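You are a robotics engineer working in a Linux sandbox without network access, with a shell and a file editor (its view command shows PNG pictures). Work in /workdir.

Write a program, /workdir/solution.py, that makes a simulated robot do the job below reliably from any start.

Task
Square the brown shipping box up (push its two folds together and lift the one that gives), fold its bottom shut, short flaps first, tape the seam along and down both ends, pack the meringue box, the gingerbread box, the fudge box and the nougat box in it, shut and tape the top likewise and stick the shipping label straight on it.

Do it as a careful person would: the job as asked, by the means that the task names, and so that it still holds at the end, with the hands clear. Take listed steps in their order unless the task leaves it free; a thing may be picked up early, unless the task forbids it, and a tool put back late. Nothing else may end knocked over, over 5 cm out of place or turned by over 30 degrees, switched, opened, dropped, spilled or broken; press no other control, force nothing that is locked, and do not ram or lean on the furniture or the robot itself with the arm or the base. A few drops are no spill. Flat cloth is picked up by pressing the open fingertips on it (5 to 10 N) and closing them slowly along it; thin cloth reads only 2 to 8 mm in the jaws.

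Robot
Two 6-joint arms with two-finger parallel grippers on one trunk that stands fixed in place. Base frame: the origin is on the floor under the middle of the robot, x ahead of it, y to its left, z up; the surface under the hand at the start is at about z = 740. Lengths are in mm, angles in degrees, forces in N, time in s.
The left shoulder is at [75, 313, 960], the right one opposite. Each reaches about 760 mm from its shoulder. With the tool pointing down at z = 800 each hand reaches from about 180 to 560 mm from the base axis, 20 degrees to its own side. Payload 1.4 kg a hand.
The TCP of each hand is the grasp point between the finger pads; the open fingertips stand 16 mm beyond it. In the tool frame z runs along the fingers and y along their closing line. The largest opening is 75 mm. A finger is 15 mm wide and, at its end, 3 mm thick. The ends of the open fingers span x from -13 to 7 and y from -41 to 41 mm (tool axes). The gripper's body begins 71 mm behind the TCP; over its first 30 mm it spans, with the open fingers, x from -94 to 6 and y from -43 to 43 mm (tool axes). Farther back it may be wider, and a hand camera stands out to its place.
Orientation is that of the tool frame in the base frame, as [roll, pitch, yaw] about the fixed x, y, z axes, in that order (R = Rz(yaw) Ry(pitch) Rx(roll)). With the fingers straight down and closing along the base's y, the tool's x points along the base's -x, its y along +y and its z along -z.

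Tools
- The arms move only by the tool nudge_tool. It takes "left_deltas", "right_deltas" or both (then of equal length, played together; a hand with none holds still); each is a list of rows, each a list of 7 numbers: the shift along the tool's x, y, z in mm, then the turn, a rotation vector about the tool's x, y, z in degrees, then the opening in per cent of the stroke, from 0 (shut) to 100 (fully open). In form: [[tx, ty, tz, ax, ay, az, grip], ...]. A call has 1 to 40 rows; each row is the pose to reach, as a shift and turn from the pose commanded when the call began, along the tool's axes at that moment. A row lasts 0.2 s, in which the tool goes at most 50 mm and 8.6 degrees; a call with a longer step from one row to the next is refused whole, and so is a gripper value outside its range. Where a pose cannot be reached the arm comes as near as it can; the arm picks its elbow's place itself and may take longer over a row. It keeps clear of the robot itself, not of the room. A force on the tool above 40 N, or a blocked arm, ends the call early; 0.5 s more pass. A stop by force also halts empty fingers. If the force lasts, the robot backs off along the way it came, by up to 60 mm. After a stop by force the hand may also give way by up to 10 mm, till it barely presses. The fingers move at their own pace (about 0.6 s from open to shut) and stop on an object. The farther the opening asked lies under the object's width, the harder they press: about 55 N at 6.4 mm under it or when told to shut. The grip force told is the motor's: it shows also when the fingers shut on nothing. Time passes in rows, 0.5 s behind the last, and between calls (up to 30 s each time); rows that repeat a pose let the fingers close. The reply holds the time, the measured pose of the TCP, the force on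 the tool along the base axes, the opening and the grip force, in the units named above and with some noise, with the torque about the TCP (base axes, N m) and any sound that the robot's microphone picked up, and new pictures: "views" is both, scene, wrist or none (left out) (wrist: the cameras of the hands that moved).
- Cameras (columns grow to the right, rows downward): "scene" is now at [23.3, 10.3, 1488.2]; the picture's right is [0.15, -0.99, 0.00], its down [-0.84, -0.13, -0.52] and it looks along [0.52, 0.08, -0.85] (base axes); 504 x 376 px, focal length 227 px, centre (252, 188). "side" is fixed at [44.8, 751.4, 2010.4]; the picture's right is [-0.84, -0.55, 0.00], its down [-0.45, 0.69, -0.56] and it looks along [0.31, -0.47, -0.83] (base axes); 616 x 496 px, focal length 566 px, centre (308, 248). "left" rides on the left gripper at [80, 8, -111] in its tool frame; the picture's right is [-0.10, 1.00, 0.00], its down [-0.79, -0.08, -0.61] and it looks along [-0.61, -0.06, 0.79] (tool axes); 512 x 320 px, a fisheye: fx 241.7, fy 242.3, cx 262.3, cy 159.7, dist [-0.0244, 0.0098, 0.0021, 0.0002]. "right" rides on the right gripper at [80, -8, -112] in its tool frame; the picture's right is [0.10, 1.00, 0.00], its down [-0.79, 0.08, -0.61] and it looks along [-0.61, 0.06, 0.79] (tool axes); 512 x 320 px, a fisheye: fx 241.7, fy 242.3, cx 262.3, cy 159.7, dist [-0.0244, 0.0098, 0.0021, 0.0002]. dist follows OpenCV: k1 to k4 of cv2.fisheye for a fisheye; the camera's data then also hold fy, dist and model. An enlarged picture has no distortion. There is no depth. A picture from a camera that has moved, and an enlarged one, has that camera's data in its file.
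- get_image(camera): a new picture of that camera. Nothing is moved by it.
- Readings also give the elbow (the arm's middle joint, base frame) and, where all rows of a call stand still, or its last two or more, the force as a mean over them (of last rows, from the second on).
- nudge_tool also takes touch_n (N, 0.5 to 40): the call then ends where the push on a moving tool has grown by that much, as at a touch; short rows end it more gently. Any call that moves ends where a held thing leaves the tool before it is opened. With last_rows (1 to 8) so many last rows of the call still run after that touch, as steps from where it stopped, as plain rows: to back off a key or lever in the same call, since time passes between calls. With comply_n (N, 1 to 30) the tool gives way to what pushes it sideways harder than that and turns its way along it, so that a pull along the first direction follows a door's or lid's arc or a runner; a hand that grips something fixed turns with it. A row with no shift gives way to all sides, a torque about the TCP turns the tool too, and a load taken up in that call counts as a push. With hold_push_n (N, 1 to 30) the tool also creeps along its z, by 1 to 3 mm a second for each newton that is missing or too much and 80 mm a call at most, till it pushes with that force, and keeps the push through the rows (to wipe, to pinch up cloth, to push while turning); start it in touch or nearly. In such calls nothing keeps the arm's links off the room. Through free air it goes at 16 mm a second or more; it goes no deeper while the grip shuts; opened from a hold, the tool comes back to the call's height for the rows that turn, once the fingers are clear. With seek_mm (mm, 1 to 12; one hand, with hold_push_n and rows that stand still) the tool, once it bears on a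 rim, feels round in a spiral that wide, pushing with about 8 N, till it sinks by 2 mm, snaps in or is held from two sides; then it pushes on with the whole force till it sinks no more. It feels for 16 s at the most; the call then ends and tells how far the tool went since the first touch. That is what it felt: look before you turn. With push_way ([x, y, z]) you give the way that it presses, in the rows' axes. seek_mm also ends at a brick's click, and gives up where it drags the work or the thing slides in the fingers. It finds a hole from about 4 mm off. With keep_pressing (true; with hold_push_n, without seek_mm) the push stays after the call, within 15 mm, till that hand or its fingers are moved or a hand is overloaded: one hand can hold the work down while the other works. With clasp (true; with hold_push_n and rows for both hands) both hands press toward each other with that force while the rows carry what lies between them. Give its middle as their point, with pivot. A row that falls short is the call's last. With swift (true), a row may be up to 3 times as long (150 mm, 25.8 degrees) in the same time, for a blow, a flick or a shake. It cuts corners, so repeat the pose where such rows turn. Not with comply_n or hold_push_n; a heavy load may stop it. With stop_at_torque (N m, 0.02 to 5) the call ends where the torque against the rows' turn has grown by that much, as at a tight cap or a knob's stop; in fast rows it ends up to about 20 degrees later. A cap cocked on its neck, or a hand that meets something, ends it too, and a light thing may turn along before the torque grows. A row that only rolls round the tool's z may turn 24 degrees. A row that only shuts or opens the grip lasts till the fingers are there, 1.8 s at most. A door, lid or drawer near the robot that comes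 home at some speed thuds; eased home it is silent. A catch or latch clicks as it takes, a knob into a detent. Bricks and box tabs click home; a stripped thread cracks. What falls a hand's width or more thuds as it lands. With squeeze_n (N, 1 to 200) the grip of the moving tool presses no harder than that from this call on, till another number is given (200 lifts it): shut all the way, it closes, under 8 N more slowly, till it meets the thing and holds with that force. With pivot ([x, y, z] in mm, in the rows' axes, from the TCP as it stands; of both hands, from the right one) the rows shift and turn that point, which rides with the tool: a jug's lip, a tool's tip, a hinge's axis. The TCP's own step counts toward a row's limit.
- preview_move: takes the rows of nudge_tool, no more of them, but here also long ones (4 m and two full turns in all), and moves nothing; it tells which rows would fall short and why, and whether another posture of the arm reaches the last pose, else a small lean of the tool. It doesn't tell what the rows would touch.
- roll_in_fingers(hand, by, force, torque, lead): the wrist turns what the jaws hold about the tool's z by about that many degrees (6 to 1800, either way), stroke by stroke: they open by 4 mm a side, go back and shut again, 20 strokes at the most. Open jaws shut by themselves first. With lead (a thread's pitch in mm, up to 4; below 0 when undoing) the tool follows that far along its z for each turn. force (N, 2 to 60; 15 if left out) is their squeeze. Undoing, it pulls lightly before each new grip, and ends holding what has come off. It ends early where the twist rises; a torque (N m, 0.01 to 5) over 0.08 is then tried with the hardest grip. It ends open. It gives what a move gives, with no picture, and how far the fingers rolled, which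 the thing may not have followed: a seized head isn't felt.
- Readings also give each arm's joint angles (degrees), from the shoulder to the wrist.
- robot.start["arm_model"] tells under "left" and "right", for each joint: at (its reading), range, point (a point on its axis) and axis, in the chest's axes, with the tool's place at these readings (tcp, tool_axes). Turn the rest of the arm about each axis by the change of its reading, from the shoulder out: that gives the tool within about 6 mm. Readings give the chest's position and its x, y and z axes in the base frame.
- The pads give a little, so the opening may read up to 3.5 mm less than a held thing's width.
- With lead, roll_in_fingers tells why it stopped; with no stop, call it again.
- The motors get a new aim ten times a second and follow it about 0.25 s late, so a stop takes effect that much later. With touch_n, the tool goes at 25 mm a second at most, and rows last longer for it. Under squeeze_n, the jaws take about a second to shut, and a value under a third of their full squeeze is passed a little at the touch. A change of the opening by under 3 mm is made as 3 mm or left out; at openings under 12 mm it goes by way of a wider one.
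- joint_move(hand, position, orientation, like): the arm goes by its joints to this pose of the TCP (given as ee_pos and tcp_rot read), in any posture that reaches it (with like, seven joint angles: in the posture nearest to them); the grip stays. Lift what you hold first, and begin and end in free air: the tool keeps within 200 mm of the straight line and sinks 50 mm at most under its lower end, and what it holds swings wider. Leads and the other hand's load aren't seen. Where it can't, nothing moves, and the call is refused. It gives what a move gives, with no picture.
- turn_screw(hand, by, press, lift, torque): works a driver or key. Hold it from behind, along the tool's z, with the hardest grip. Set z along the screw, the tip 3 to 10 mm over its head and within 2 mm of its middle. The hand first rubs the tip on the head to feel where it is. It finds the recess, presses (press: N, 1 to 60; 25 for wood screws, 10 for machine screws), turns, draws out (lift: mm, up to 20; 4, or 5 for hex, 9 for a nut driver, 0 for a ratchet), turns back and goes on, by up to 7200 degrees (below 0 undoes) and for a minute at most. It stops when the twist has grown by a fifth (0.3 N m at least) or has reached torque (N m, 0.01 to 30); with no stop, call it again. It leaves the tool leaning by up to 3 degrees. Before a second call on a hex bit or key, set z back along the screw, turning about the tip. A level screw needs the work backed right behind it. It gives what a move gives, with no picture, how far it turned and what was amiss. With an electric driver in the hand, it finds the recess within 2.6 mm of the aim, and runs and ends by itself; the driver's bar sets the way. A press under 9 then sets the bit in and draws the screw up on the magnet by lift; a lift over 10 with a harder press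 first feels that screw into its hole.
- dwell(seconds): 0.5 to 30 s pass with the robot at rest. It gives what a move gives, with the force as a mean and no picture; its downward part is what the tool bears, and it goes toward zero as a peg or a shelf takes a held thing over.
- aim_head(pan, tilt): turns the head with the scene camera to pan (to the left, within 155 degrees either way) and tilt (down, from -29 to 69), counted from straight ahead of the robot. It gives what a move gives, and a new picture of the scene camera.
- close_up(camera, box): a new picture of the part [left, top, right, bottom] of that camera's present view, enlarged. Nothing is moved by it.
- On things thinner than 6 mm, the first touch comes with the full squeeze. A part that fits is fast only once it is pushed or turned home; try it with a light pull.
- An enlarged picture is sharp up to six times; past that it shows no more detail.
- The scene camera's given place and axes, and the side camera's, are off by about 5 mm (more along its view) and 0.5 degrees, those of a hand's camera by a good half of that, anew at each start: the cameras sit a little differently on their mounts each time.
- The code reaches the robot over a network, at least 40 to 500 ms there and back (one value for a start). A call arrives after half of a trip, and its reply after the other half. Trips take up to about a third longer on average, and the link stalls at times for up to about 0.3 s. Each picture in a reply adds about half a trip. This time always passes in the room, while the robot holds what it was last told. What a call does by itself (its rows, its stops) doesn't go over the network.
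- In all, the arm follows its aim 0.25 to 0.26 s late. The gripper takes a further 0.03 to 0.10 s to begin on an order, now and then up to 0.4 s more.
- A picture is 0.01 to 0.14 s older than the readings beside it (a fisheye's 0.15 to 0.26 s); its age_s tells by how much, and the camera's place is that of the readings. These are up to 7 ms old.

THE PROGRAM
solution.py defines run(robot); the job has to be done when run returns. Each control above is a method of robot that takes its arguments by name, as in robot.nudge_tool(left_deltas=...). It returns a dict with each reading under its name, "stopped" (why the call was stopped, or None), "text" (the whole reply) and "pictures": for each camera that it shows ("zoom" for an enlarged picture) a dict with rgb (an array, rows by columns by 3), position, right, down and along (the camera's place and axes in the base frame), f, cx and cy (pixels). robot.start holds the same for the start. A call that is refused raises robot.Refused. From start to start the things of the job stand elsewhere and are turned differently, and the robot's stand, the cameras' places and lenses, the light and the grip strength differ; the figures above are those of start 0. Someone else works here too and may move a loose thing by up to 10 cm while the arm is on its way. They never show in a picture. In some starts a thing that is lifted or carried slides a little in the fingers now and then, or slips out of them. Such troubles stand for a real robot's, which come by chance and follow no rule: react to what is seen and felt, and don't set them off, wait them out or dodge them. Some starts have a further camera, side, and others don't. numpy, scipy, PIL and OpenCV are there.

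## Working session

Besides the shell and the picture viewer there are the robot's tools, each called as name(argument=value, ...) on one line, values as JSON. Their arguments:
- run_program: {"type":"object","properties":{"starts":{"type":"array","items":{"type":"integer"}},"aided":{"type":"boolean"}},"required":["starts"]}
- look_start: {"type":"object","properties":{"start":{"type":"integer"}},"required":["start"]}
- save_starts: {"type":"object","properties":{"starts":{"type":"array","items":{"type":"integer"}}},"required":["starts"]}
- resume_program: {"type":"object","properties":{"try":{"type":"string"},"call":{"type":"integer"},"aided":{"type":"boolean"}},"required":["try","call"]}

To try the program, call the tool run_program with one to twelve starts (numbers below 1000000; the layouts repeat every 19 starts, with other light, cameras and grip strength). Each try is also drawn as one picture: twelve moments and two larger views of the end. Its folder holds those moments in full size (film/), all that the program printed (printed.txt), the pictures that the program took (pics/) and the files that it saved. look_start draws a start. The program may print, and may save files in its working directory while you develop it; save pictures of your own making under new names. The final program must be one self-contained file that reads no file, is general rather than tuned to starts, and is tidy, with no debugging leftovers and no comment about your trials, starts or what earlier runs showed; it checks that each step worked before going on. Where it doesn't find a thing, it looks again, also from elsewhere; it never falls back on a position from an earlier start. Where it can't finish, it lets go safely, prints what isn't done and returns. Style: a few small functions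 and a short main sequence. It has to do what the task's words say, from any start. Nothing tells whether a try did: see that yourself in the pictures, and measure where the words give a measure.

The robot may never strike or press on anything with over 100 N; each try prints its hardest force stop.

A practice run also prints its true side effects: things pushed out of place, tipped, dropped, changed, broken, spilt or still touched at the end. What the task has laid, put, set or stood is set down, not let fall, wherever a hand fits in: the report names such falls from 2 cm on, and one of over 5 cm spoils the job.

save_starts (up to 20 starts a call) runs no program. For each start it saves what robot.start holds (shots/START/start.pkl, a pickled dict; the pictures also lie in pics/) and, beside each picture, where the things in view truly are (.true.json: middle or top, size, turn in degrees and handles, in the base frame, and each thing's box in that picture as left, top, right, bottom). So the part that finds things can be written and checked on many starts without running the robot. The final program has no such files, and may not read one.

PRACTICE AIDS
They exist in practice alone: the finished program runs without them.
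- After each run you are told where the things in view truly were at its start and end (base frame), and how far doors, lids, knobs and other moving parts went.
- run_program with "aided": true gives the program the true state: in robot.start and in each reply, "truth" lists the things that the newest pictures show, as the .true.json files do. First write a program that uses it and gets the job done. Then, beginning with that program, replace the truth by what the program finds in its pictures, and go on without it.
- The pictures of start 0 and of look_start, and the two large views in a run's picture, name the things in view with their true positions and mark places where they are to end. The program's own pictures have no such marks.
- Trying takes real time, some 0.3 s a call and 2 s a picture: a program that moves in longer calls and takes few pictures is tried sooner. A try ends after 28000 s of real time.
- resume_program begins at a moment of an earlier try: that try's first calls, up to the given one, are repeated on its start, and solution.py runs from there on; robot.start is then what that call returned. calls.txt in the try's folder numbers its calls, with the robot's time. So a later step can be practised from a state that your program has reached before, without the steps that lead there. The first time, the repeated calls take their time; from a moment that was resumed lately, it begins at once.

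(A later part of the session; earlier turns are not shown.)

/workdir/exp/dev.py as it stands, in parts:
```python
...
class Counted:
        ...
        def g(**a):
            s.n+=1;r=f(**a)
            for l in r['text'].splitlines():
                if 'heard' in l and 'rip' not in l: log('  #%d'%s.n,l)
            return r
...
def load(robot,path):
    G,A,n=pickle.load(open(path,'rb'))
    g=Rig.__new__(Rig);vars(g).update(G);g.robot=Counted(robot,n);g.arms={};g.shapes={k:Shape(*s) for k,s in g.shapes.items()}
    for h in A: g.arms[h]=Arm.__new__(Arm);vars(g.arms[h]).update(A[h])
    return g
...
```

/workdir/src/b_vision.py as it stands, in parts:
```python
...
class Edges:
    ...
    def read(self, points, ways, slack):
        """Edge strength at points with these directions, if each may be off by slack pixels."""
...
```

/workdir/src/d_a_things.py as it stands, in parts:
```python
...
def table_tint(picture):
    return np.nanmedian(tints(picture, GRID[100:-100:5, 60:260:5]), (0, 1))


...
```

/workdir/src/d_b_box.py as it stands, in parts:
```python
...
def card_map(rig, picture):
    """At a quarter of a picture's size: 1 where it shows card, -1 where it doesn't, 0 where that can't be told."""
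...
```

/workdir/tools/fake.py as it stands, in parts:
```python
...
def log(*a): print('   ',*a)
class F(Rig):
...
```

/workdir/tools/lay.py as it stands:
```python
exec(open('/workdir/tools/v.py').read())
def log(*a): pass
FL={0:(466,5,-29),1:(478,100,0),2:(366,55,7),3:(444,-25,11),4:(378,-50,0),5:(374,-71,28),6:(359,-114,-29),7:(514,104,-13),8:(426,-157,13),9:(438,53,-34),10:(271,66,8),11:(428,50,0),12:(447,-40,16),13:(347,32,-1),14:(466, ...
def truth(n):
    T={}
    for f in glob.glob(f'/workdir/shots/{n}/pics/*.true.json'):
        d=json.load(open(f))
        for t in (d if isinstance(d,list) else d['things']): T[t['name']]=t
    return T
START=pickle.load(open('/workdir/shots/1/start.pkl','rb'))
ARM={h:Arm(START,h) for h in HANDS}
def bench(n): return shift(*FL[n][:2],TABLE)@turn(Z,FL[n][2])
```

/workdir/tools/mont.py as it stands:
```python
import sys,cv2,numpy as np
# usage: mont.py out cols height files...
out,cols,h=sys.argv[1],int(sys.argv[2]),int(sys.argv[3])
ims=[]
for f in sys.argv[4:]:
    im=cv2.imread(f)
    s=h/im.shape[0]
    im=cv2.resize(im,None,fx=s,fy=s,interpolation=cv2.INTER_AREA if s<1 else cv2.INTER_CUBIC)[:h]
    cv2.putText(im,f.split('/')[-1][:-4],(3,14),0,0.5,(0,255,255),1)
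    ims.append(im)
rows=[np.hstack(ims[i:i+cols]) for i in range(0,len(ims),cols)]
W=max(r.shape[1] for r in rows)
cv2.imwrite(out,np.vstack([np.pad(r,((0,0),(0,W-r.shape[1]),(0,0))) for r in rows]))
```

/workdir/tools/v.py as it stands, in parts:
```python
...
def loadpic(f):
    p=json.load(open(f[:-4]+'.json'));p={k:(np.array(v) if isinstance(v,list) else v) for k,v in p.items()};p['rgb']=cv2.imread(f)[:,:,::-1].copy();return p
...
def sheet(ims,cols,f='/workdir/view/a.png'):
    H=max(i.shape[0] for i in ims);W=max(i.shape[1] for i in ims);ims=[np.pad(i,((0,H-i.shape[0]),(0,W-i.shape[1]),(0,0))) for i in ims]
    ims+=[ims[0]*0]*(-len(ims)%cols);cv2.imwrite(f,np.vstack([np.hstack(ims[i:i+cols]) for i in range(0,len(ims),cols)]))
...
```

View /workdir/view/a.png

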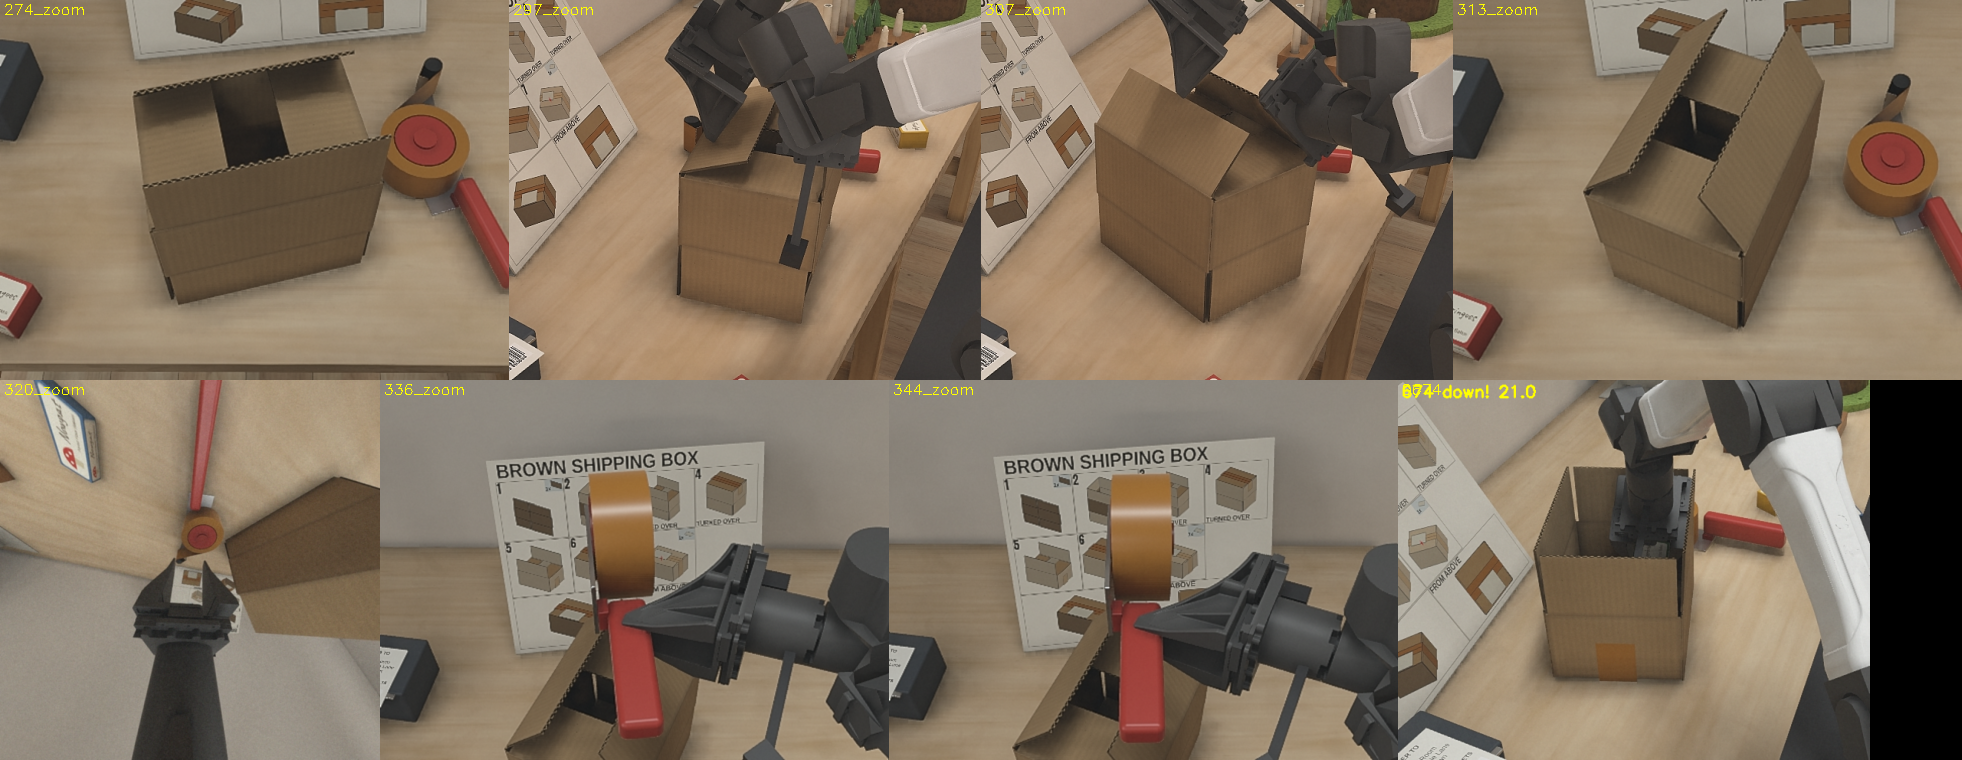

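```bash
cd /workdir && P=runs/098_start7/pics; python3 tools/mont.py view/a.png 3 420 $P/367_zoom.png $P/370_zoom.png $P/375_zoom.png runs/098_start7/film/*{05,06,07,08,09}*.png 2>&1 | tail -1; ls runs/098_start7/film; python3 - <<'E'
import numpy as np,glob
np.set_printoptions(precision=1,suppress=True,linewidth=200)
for n in (0,2,4,5,6,7,8,9,10,13,14,17): print(n,np.load(f'cache/{n}_left.npy'),np.load(f'cache/{n}_right.npy'))
E
```

```text
00_0s.png
01_43s.png
02_67s.png
03_105s.png
04_162s.png
05_203s.png
06_315s.png
07_392s.png
08_538s.png
09_735s.png
10_822s.png
11_927s.png
0 [-0.2  0.   0.7  0.4 -3.2  0.8 -4.8 14.6  1.6] [ 0.  -0.3  0.8 -0.1  0.3  1.3 -7.2  6.6 -4.7]
2 [ 0.5 -0.1  1.   0.5  0.4 -2.5  3.6 -0.6  2.1] [ -0.1  -0.    0.9  -2.7   0.    5.8 -11.7  -4.7   1.6]
4 [-0.2  0.1  0.8  1.7  0.4 -1.2  2.6 -4.6  0.9] [ 1.   0.2  0.6 -2.5  0.6 -1.6 -8.3 -5.5  2.6]
5 [-0.2  0.5  0.8  1.1 -0.9 -1.  -4.4 -3.7  2.3] [  0.3   0.4   0.8   0.7  -0.6   3.   -6.5 -10.7   2.1]
6 [-0.5 -0.1  1.1  3.4 -1.9 -7.9 14.   9.1  1.5] [ 0.4 -0.5  1.4  0.9  1.1  6.6  7.   7.7 -0.3]
7 [ 1.2  0.   1.1  1.2  2.3 -0.9  8.7  6.4  3. ] [  0.1  -0.1   0.7  -7.    0.    2.  -28.    2.    1.1]
8 [ 0.5  0.1  1.2 -0.   1.7  9.2  4.2  6.  -0.6] [ 0.   0.3  0.8 -0.8 -0.4  0.4 -1.5 -0.1  1.1]
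9 [ 0.3 -0.7  1.   0.6  1.2 -3.   3.9 -5.5 -3.9] [ 0.2 -0.1  0.2  1.5 -1.3 -1.6  6.2 -5.4 -0.5]
10 [ 0.3 -0.   1.   0.8  1.1  2.   3.3 -1.3  2.7] [ 0.5 -0.4  1.6 -2.1  1.6 -1.5 -4.   1.2  3.3]
13 [-0.2 -0.   1.   0.3 -0.2  2.6 -0.1  1.4 -0.9] [ 0.1  0.2  0.8  0.1 -1.4  1.  -0.9 -5.9  1. ]
14 [-0.   0.1  0.4 -2.  -2.4 -2.4 -6.2  5.7  2.1] [ 0.2  0.5  0.1 -0.9  2.1  0.5 -7.4  3.6  0.2]
17 [ 0.  -0.1  1.3  2.8 -1.5 -0.1 17.2  0.8 -1.9] [-0.4 -0.4  1.4 -1.2 -1.1 -1.1 -2.1 -3.   0.3]
```

View /workdir/view/a.png

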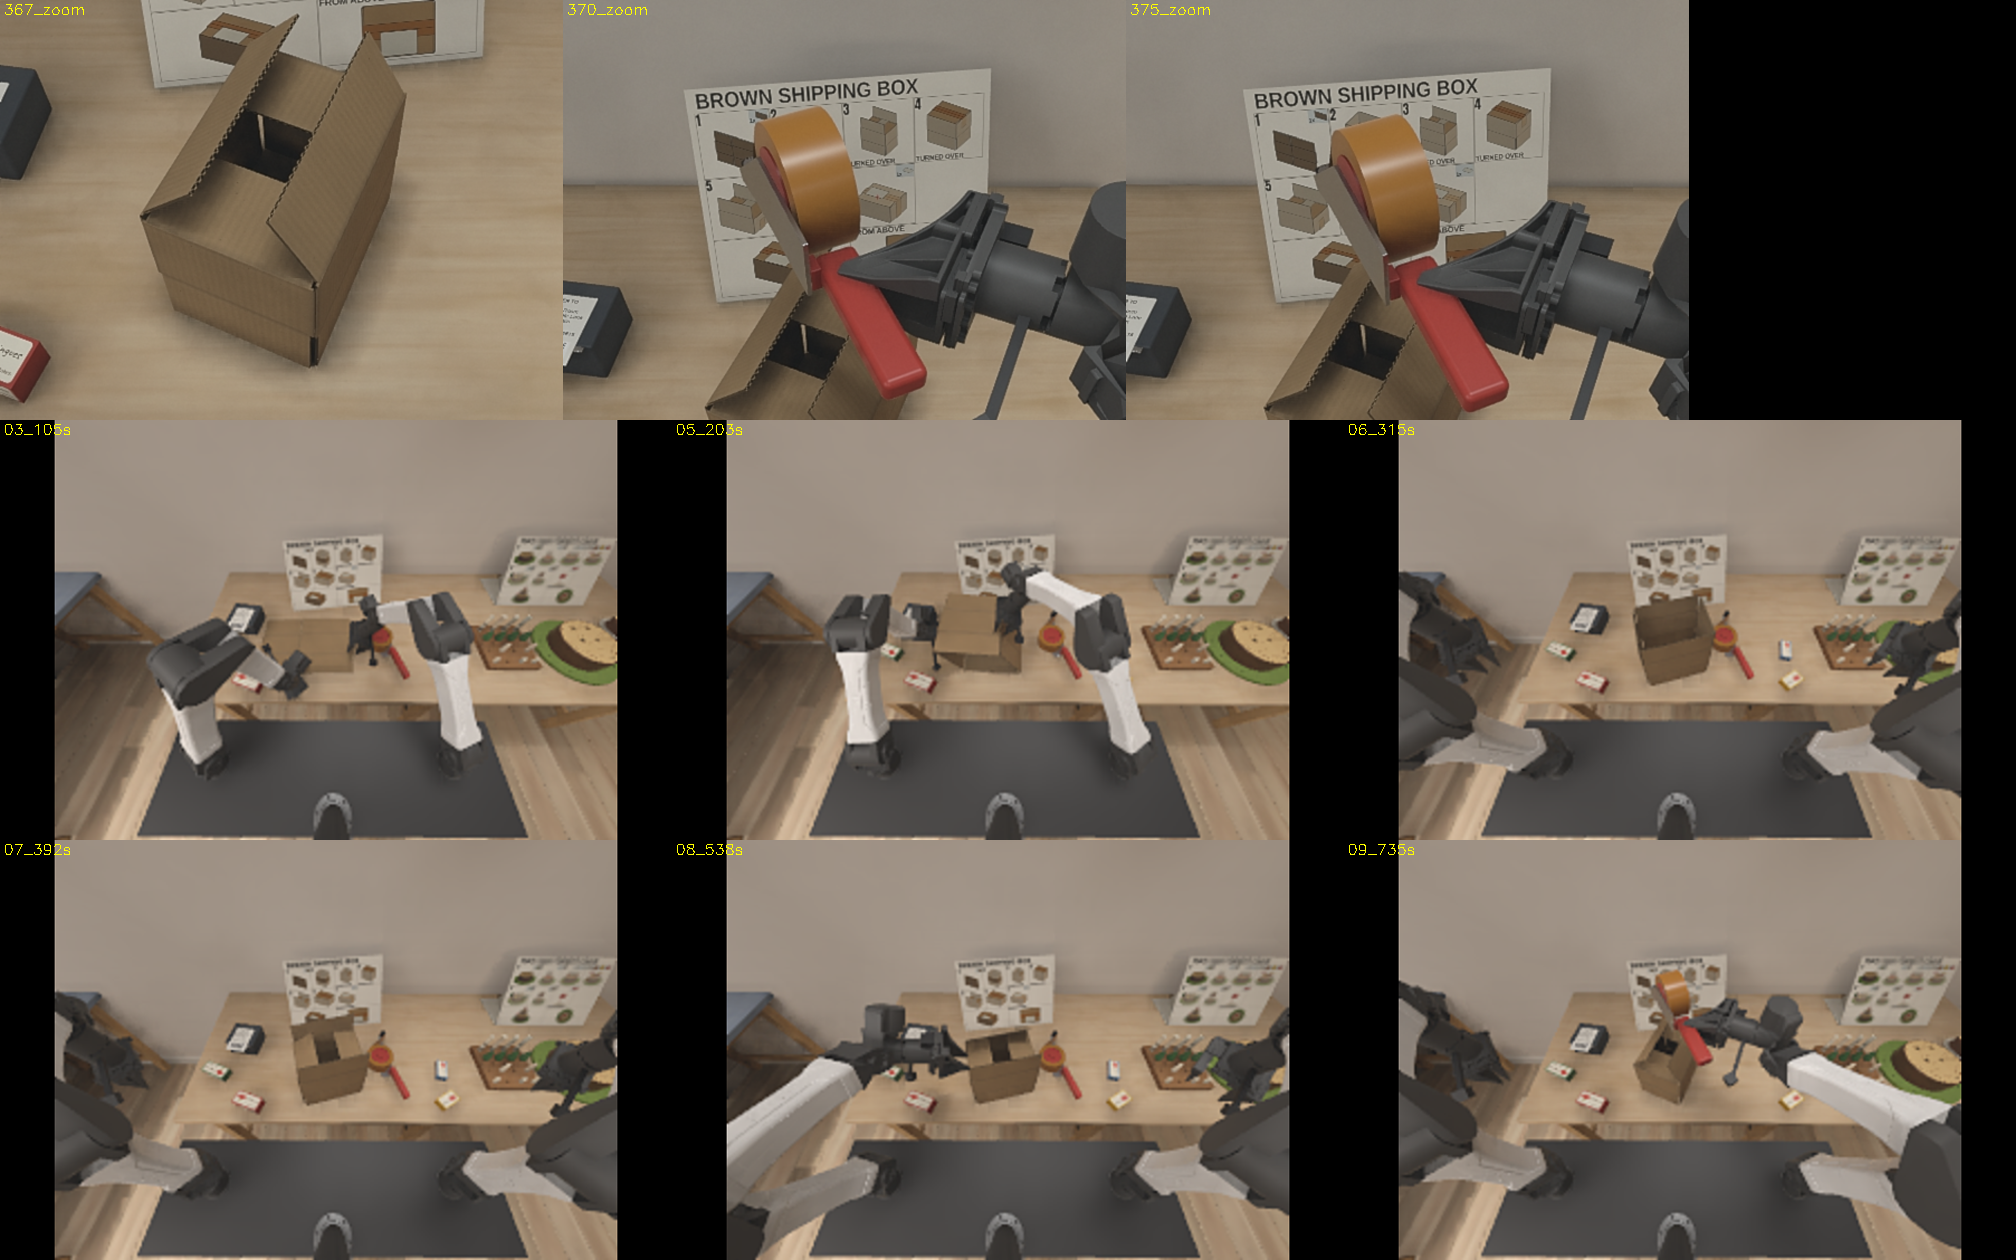

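```bash
cd /workdir && cat tools/fake.py | head -40; ls runs/098_start17/pics/*.png | tail -22 | tr '\n' ' '; ls runs/098_start17/film; grep -n "found\|nudg" runs/098_start17/log.txt | head -12
```

```text
exec(open('/workdir/tools/lay.py').read())
def log(*a): print('   ',*a)
class F(Rig):
    def __init__(s,cam,pics):
        s.robot=type('R',(),{'start':START});Rig.__init__(s,s.robot);s.camera=cam;s.pics=list(pics)
        for a in s.arms.values(): a.read=PARKED.copy()
    def look(s,*a): return s.pics.pop(0) if len(s.pics)>1 else s.pics[0]
runs/098_start17/pics/554_zoom.png runs/098_start17/pics/558_zoom.png runs/098_start17/pics/562_zoom.png runs/098_start17/pics/587_zoom.png runs/098_start17/pics/602_zoom.png runs/098_start17/pics/618_zoom.png runs/098_start17/pics/619_zoom.png runs/098_start17/pics/624_zoom.png runs/098_start17/pics/633_zoom.png runs/098_start17/pics/638_zoom.png runs/098_start17/pics/647_zoom.png runs/098_start17/pics/648_zoom.png runs/098_start17/pics/649_zoom.png runs/098_start17/pics/650_zoom.png runs/098_start17/pics/651_zoom.png runs/098_start17/pics/652_zoom.png runs/098_start17/pics/653_zoom.png runs/098_start17/pics/654_zoom.png runs/098_start17/pics/655_zoom.png runs/098_start17/pics/656_zoom.png runs/098_start17/pics/657_zoom.png runs/098_start17/pics/658_zoom.png 00_0s.png
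01_35s.png
02_79s.png
03_126s.png
04_194s.png
05_292s.png
06_420s.png
07_582s.png
08_758s.png
09_948s.png
10_1109s.png
11_1269s.png
6:found shipping label [607.7 221.9 815. ] 166.9 0.79 0.96
7:found tape gun [ 488.3 -311.7  769. ] -7.8 0.73 0.83
8:found meringue box [381.5 213.7 740. ] -66.6 0.5 0.81
9:found gingerbread box [444.3 359.1 740. ] 5.9 0.68 0.77
10:found fudge box [ 442.5 -461.   740. ] -12.2 0.51 0.81
11:found nougat box [689.2 228.2 740. ] 76.9 0.62 0.81
93:found tape gun [ 487.1 -311.7  769. ] -8.1 0.75 0.83
199:found tape gun [ 494.2 -313.4  769. ] -7.9 0.75 0.83
```

View /workdir/runs/098_start17/film.png

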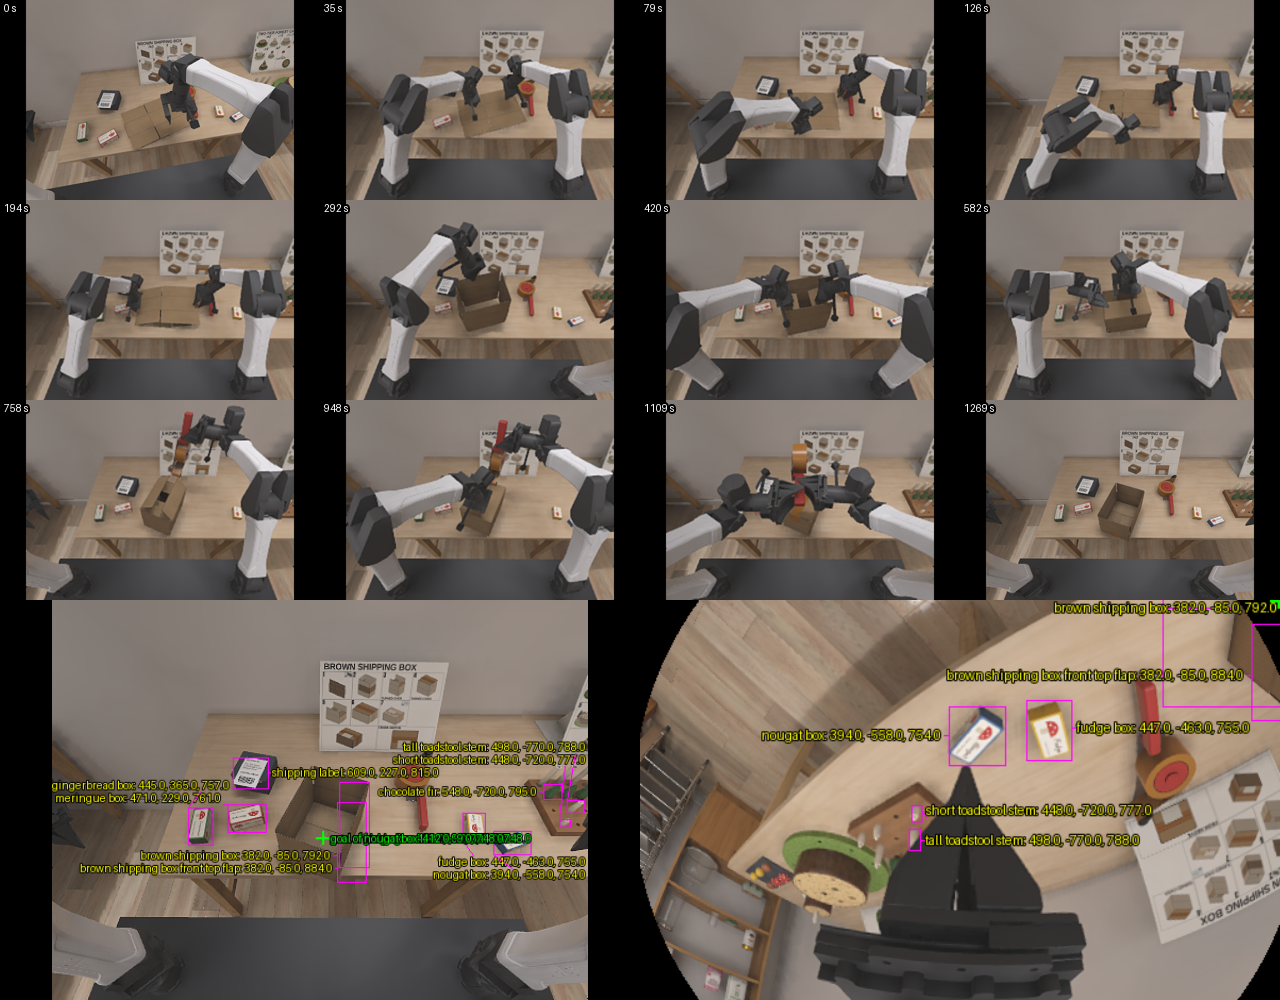

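```bash
cd /workdir && cat > /tmp/c.py <<'E'
exec(open('/workdir/tools/fake.py').read())
ims=[]
for run,n in (('17',648),('6',None),('14',None)):
    fs=sorted(glob.glob(f'runs/098_start{run}/pics/*_zoom.png'),key=lambda f:int(os.path.basename(f).split('_')[0]))
    f=f'runs/098_start{run}/pics/{n}_zoom.png' if n else fs[-2] if run=='6' else [f for f in fs if int(os.path.basename(f).split('_')[0])>610][0]
    p=loadpic(f);g=F(loadpic(f'runs/098_start{run}/pics/004_scene.png'),[p])
    c=card_map(g,p);ims+=[p['rgb'][:,:,::-1],cv2.resize(np.dstack([np.uint8(c*127+128)]*3),p['rgb'].shape[1::-1],interpolation=0)]
    light=np.log(cv2.resize(p["rgb"],c.shape[::-1],interpolation=cv2.INTER_AREA)+np.float32(1));t=table_tint(g.camera)
    w=light[...,0]-light[...,2]-t[0]+t[1];s=t[2]-light.mean(2)
    ims.append(cv2.resize(cv2.applyColorMap(np.uint8(np.clip(w*400+100,0,255)),cv2.COLORMAP_JET),p['rgb'].shape[1::-1],interpolation=0))
    print(run,t,p['rgb'].shape)
sheet(ims,3)
E
python3 /tmp/c.py; awk '/^== 3/{p=1} /^== 5/{exit} p' runs/098_start17/log.txt | cut -c1-170; cat src/e_square.py
```

```text
== 3 square_up call 16 t=7 18:35
search 3 [465.4 -60.7 740. ] 15.7 0.47 0.87 3:1.47 11:1.22 20:1.09
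easiest 5  4.7
terms 0 0 3 0 3
room [470.  -36.7] 0.0 12 5
terms 0 0 3 0 3
easiest 0 [0, 75] 0.0
confirm shipping box [ 1.  -0.6] 0.54 [ 0.8 -0.5] 0.54
touch -16 {'right': -1.0, 'left': -3.8}
#30 slid! | bw=178 lw=2 rw=2 | in [433.0, 40.0, 823.0] -91.0 | tips [473.   51.2 748.2] [ 467.8 -127.1  752.5] | F [-8  0  6] [ 8 -1  7]
search 3 [472.7 -44.3 740. ] -1.7 0.46 0.86 3:1.46
terms 0 0 3 0 1
room [470.  -36.7] 0.0 12 4
terms 0 0 3 0 1
easiest 0 [155, 0] 0.0
easiest 2 [25, 85, 24] 2.9
confirm shipping box [0.1 0.7] 0.44 [-0.9  0.9] 0.44
touch -10 {'left': -1.4, 'right': -1.3}
outside [-11.8   0.8  -6.9]
at [-3.1  0.2 -7. ]
at [ 8.  -0.1 -8.1]
touch -10 {'left': -1.8}
landed [14.3 -3.  -8.2]
bear {'left': array([-4.1, -0.6, -4.4])}
bearing [  9.2  -4.  -14.1]
bear {'right': array([3.7, 2.9, 2.4])}
bear {'right': array([-0.9,  0.3, -1.7])}
#74 held! | bw=139 lw=41 rw=41 | in [449.0, 37.0, 823.0] -93.0 | tips [352.   15.6 737.1] [ 499.3 -177.3  848.4] | F [-4  0 22] [ 9 -5  0]
search 17 [485.9 -48.1 740. ] -3.3 0.45 0.86 17:1.41 12:1.39 7:1.33
easiest 6 [-38, 78] 2.0
easiest 0 [-15, 85, 24] 0.0
confirm shipping box [-0.  -1.1] 0.45 [ 0.  -1.1] 0.45
touch -16 {'left': -3.4}
bear {'left': array([ 1.3, -0.1,  0.5]), 'right': array([1.7, 4.8, 2. ])}
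search 55 [484.8 -54.5 740. ] -3.7 0.44 0.88 55:1.40 45:1.33 17:1.09
#113 held! | bw=45 lw=135 rw=135 | in [440.0, -102.0, 823.0] -93.0 | tips [268.8 471.2 999.5] [ 464.6 -100.   849.9] | F [ 0  0 -1] [ 0 -4 11]
search 96 [ 474.8 -192.8  740. ] -3.8 0.48 0.85 96:1.47 90:1.47 84:1.37
== 4 stand_up call 116 t=249 18:41
search 90 [ 476.4 -178.4  740. ] -3.2 0.47 0.85 90:1.47 96:1.47 84:1.36
easiest 2 -15 1.8
confirm shipping box [-2.5 -0.2] 0.49 [-2.6 -0.4] 0.49
#134 hangs! | bbf=-2 bw=94 lw=86 rw=86 | in [415.0, -5.0, 932.0] -75.0 | tips [489.3  30.2 996.9] [ 254.4 -482.5  996. ] | F [-9  4 -5] [ 3 -1  2]
#140 moved! | bbf=2 bw=94 lw=86 rw=86 | in [410.0, -2.0, 924.0] -75.0 | tips [482.8  30.1 980.6] [ 254.1 -482.2  996. ] | F [ 7 -2 10] [ 3 -2  1]
search (0, 0, 0, 0) [415.3 -19.  871. ] 10.7 0.38 0.76 (0, 0, 0, 0):1.38
flaps (-3, 0, 6, 3) [414.5 -22.6 871. ] 15.1 0.47

# ---------------------------------------------------------------- squaring up

SKEWS = (3, 90, 20, 50, 84, 96, 72, 61, 40, 30, 11)
LEDGE = 60.0     # where along the near edge the lower long flap is pinned


def pin(bench, out, z, roll, lean):
    """The left hand's shut tips, nearly upright, with their flush side so far from the upper short flap's near edge."""
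    return bench @ hand((CARD - BRIM - 5.5 - out, LEDGE, z), 0, 76 - 0.3 * (155 - roll), roll, -lean)


def fork(bench, skew, along, pitch, lean):
    """The right hand with the right fold between its open fingers."""
    fold = np.array([along, -SLOT - 2 * SHORT * cos(skew), 2 * SHORT * sin(skew) + 2 * CARD])
    behind = np.interp(skew, (3, 90, 120, 150), (2, 3, 11, 24))
    return bench @ hand(fold - (0, behind, 14), pitch=pitch, lean=lean) @ shift(y=7.5 / sin(lean))


def pin_trouble(rig, bench, way):
    return rig.trouble("left", [pin(bench, 14, 5, *way), pin(bench, -20, 12, *way)], rig.around(BOX), 0)


def fork_trouble(rig, bench, stages, way=(-15, 80, 20)):
    forks = [fork(bench @ shift(y=y), skew, *way) for y, skew in stages]
    return rig.trouble("right", forks, rig.around(BOX), 15 / sin(way[2]))


def forking(rig, bench, stages, alongs):
    """Where along the fold and how steeply the right hand best forks it; the fingers are set for that."""
    ways = [(along, pitch, lean) for lean in (24, 16) for pitch in (85, 78, 70, 92, 62, 54) for along in alongs]
    way = easiest(ways, lambda way: fork_trouble(rig, bench, stages, way))
    rig.grip({"left": 0, "right": 15 / sin(way[2])})
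    return way


def slide_flat(rig, bench, spot):
    """Press on the flat box with both hands, and slide it to a spot."""
    def pressers(T, z=0, way=None):
        along, pitch = way or pressing
        return {side: T @ hand((along, 90 * sign, 12.5 + z), 0, pitch, lean=-12 * sign) for side, sign in WAYS.items()}

    pressing = easiest([(along, pitch) for along in (0, 35, -35, 70, 105) for pitch in (75, 84, 66)], lambda way: max(
        rig.trouble(side, [T], rig.around(BOX), 0) for P in (bench, spot) for z in (0, 80) for side, T in pressers(P, z, way).items()))
    rig.grip(dict.fromkeys(HANDS, 0))
    rig.travel(pressers(bench, 80))
    rig.move(pressers(bench, 15))
    confirm(rig, BOX)
    heights = rig.touch(pressers(bench))
    starts, ends = ({side: shift(z=heights[side]) @ T for side, T in pressers(P).items()} for P in (bench, spot))
    rig.move(starts, 30, dict.fromkeys(HANDS, -7 * Z))
    for side in HANDS:
        rig.arms[side].trim = 2.8 * unit((ends[side] - starts[side])[:3, 3])
    rig.reach(ends, dict.fromkeys(HANDS, -7 * Z), within=5)
    dev(rig, "slid!")
    rig.ease({side: [rig.pose(side), shift(z=80) @ rig.pose(side)] for side in HANDS})
    rig.remember(BOX, spot, lying(3))
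    rig.park()


def make_room(rig, bench):
    """Get the flat box to where both hands can get at it, unless it lies so; returns its bench frame."""
    def gap(spot, *but):
        return clearance(carried(spot, rim), [(T, half + 200 * Z) for T, half in rig.around(BOX, *but)])

    def crowding(spot, *but):
        gaps = [min(gap(between(bench, spot, t), *but), 12) for t in (0, 0.3, 0.6, 1)]
        return gaps[0] - min(gaps)

    def trouble(spot):
        forks = min(fork_trouble(rig, spot, [(-14, 2), (-142, 138)], (along, 78, 24)) for along in (-30, 25))
        stop = min(rig.trouble("left", [spot @ hand((along, FOLD + 24, 0), 0, 78)], rig.around(BOX), 0) for along in (-15, -38))
        pins = min(pin_trouble(rig, spot, (roll, 0)) for roll in (155, 145))
        log("terms", *map(round, (pins, forks, stop, crowding(spot, *SWEETS), crowding(spot)))) if spot is shown_spot else None
        too_far = max(carried(spot, rim)[:, 0].max() - max(carried(bench, rim)[:, 0].max(), 590), 0)
        return 1.5 * pins + forks + stop + too_far + 1.5 * crowding(spot, *SWEETS) + 0.3 * crowding(spot)

    shown_spot = None
    rim = np.pad(dotted(oblong(BRIM, FOLD), 20)[0], ((0, 0), (0, 1)))
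    spots = [shift(x, bench[1, 3] + y, TABLE) @ turn(Z, yaw) for x in range(425, 490, 15)
             for y in range(-60, 61, 12) for yaw in (-16, -8, 0, 8)]
    spot = easiest(sorted(spots, key=lambda spot: np.dot(apart(spot, shift(455, bench[1, 3] / 2, TABLE)), (1, 3))), trouble)
    shown_spot = spot
    for bearable in (5, 10, 16):
        log("room", spot[:2, 3], heading(spot[:3, 0]), round(trouble(bench)), round(trouble(spot)))
        if trouble(bench) < trouble(spot) + bearable and abs(heading(bench[:3, 0])) < 22:
            break
        slide_flat(rig, bench, spot)
        bench, _ = find_lying(rig, (3,))
        for name in SWEETS:
            if gap(bench, *set(SHAPES) - {name}) < 5:
                find(rig, name)
    return bench


def pin_ledge(rig, bench, way, top):
    """From the top of the flat box, bring the left tips round onto the lower flap where it juts out."""
    def note(tag):
        log(tag, at(inv(bench), rig.pose("left")[:3, 3]) - (CARD - BRIM - 5.5, LEDGE, top))

    rig.ease({"left": [pin(bench, -18, top + 9, *way), pin(bench, 12, top + 9, *way), pin(bench, 12, top - 7, *way)]}, 40)
    rig.settle("left")
    note("outside")
    for out in (3, -8):
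        rig.move({"left": pin(bench, out, top - 7, *way)}, 25)
        rig.settle("left")
        note("at")
    rig.touch({"left": pin(bench, -12, top - 8, *way)})
    note("landed")
    rig.bear({"left": rig.pose("left")}, {"left": 2 * bench[:3, 0] - 19 * Z})
    note("bearing")


def prise(rig, bench):
    """Take the folds off their dead centre: hold the lower layer down, push the right fold in and lift it."""
    pinning = easiest([(roll, lean) for roll in (155, 150, 145, 140) for lean in (0, 8)], lambda way: pin_trouble(rig, bench, way))
    way, inward = forking(rig, bench, [(-10, 2), (0, 42)], (-30, 0, 25)), bench[:3, :3] @ (-1.5, 6, 0)
    landing = {"left": pin(bench, -20, 12.5, *pinning), "right": fork(bench @ shift(y=-10), 2, *way)}
    rig.travel({side: shift(z=100) @ T for side, T in landing.items()})
    rig.move({side: shift(z=22) @ T for side, T in landing.items()})
    confirm(rig, BOX)
    rig.settle(*HANDS)
    heights = rig.touch(landing)
    pin_ledge(rig, bench, pinning, 12.5 + heights["left"])
    level = shift(z=heights["right"]) @ bench
    dev(rig, "apart", "right")
    for down in (-0.5, 3):
        level = rig.bear({"right": fork(level, 2, *way)}, {"right": inward - down * Z})["right"] @ level
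        dev(rig, "wedged", "right")
        check((inv(bench) @ level)[1, 3] < 17, "the box slides from under the left hand")
    for skew, speed in ((7, 15), (15, 30), (25, 50), (34, 50), (42, 50)):
        rig.move({"right": fork(level, skew, *way)}, speed, {"right": inward})
        dev(rig, "up%d" % skew, "right")
    rig.rest(6)
    dev(rig, "held!")
    rig.move({"right": [fork(level, skew, *way) for skew in (32, 19)]}, 60, {"right": inward / 4})
    off = fork(level @ shift(y=-8), 16, *way)
    rig.ease({"left": [rig.goal("left"), shift(z=100) @ rig.goal("left") @ shift(z=-20)], "right": [off, shift(z=100) @ off]}, 80)
    rig.park()


def erect(rig, bench, first):
    """Push the folds together, lift the right one and take it past square, since the card springs back."""
    def slide(skew):
        return np.interp(skew, (max(first, 55), 100), (0, 2 * SHORT * (cos(first) - cos(85))))

    def stop(skew, way=None):
        along, pitch = way or stopping
        tip = (along, FOLD + 2 - slide(skew), np.interp(skew, (55, 70), (0, 22)))
        return levels["left"] @ hand(tip, pitch=pitch, lean=-np.interp(skew, (55, 85, 115), (0, 33, 53)))

    def lifter(skew):
        return fork(levels["right"] @ shift(y=-slide(skew)), skew, *way)

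    left, levels = bench[:3, 1], dict.fromkeys(HANDS, bench)
    ways = [(along, pitch) for pitch in (85, 78, 70, 92, 62, 54) for along in (-15, 10, -38, 35)]
    stopping = easiest(ways, lambda way: rig.trouble(
        "left", [frame(12 * left) @ stop(first, way), stop(55, way), stop(115, way)], rig.around(BOX), 0))
    way = forking(rig, bench, [(-9, first), (-slide(90), 90), (-slide(138), 138)], (-15, 10, -38, 35))
    beside = {"left": frame(12 * left) @ stop(first), "right": frame(-9 * left) @ lifter(first)}
    rig.travel({side: shift(z=100) @ T for side, T in beside.items()})
    rig.move({side: shift(z=22) @ T for side, T in beside.items()})
    confirm(rig, BOX)
    rig.settle(*HANDS)
    rig.move({"right": shift(z=-3) @ beside["right"]}, 40)
    if first < 55:
        levels["left"] = shift(z=rig.touch({"left": beside["left"]})["left"]) @ bench
        rig.move({"left": stop(first)}, 30)
    slips = rig.bear({"left": stop(first), "right": shift(z=-3) @ lifter(first)},
                     {"left": -4 * left - 5 * Z * (first < 55), "right": 4 * left})
    levels = {side: frame(left * (slips[side][:3, 3] @ left)) @ levels[side] for side in HANDS}
    dev(rig, "squeeze")
    for skew in (skew for skew in (12, 25, 40, 55, 70, 85, 100, 115) if skew > first + 4):
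        ahead, down = np.interp(skew, (100, 115), (4, 3)), np.interp(skew, (12, 70, 100, 115), (0, 2, 4, 6))
        rig.move({"left": stop(skew), "right": lifter(skew)}, 60,
                 {"left": -ahead * left - 5 * Z * (skew <= 55), "right": ahead * left - down * Z})
        dev(rig, "th%d" % skew)
        if skew == 55:
            check(find_lying(rig, (55, 45, 17))[1] > 17, "the folds don't give")
    rig.move({"right": lifter(115)}, push={"right": left - 7 * Z})
    rig.ease({"left": [stop(115) @ shift(z=-10), shift(z=20) @ stop(115) @ shift(z=-60)]}, 100)
    rig.remember(BOX, bench @ shift(y=-slide(115)), lying(115))
    rig.park("left")
    for skew, down in ((125, 5), (140, 3)):
        rig.move({"right": lifter(skew)}, 60, {"right": 0.5 * left - down * Z})
    rig.rest(22)
    dev(rig, "held!")
    rig.ease({"right": [lifter(125), lifter(110), lifter(95), frame(40 * Z - 40 * left) @ lifter(90)]})
    rig.remember(BOX, rig.places[BOX], lying(90))
    rig.park()


def square_up(rig):
    bench, skew = find_lying(rig, SKEWS)
    if skew < 10:
        prise(rig, make_room(rig, bench))
        bench, skew = find_lying(rig, (17, 3, 7, 12, 23, 30))
        check(skew > 5, "the folds stay flat")
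    if skew < 80:
        erect(rig, bench, skew)
        check(find_lying(rig, SKEWS)[1] > 80, "the box doesn't stay square")Traceback (most recent call last):
  File "/tmp/c.py", line 6, in <module>
    p=loadpic(f);g=F(loadpic(f'runs/098_start{run}/pics/004_scene.png'),[p])
                     ~~~~~~~^^^^^^^^^^^^^^^^^^^^^^^^^^^^^^^^^^^^^^^^^^^
  File "<string>", line 5, in loadpic
FileNotFoundError: [Errno 2] No such file or directory: 'runs/098_start17/pics/004_scene.json'
```

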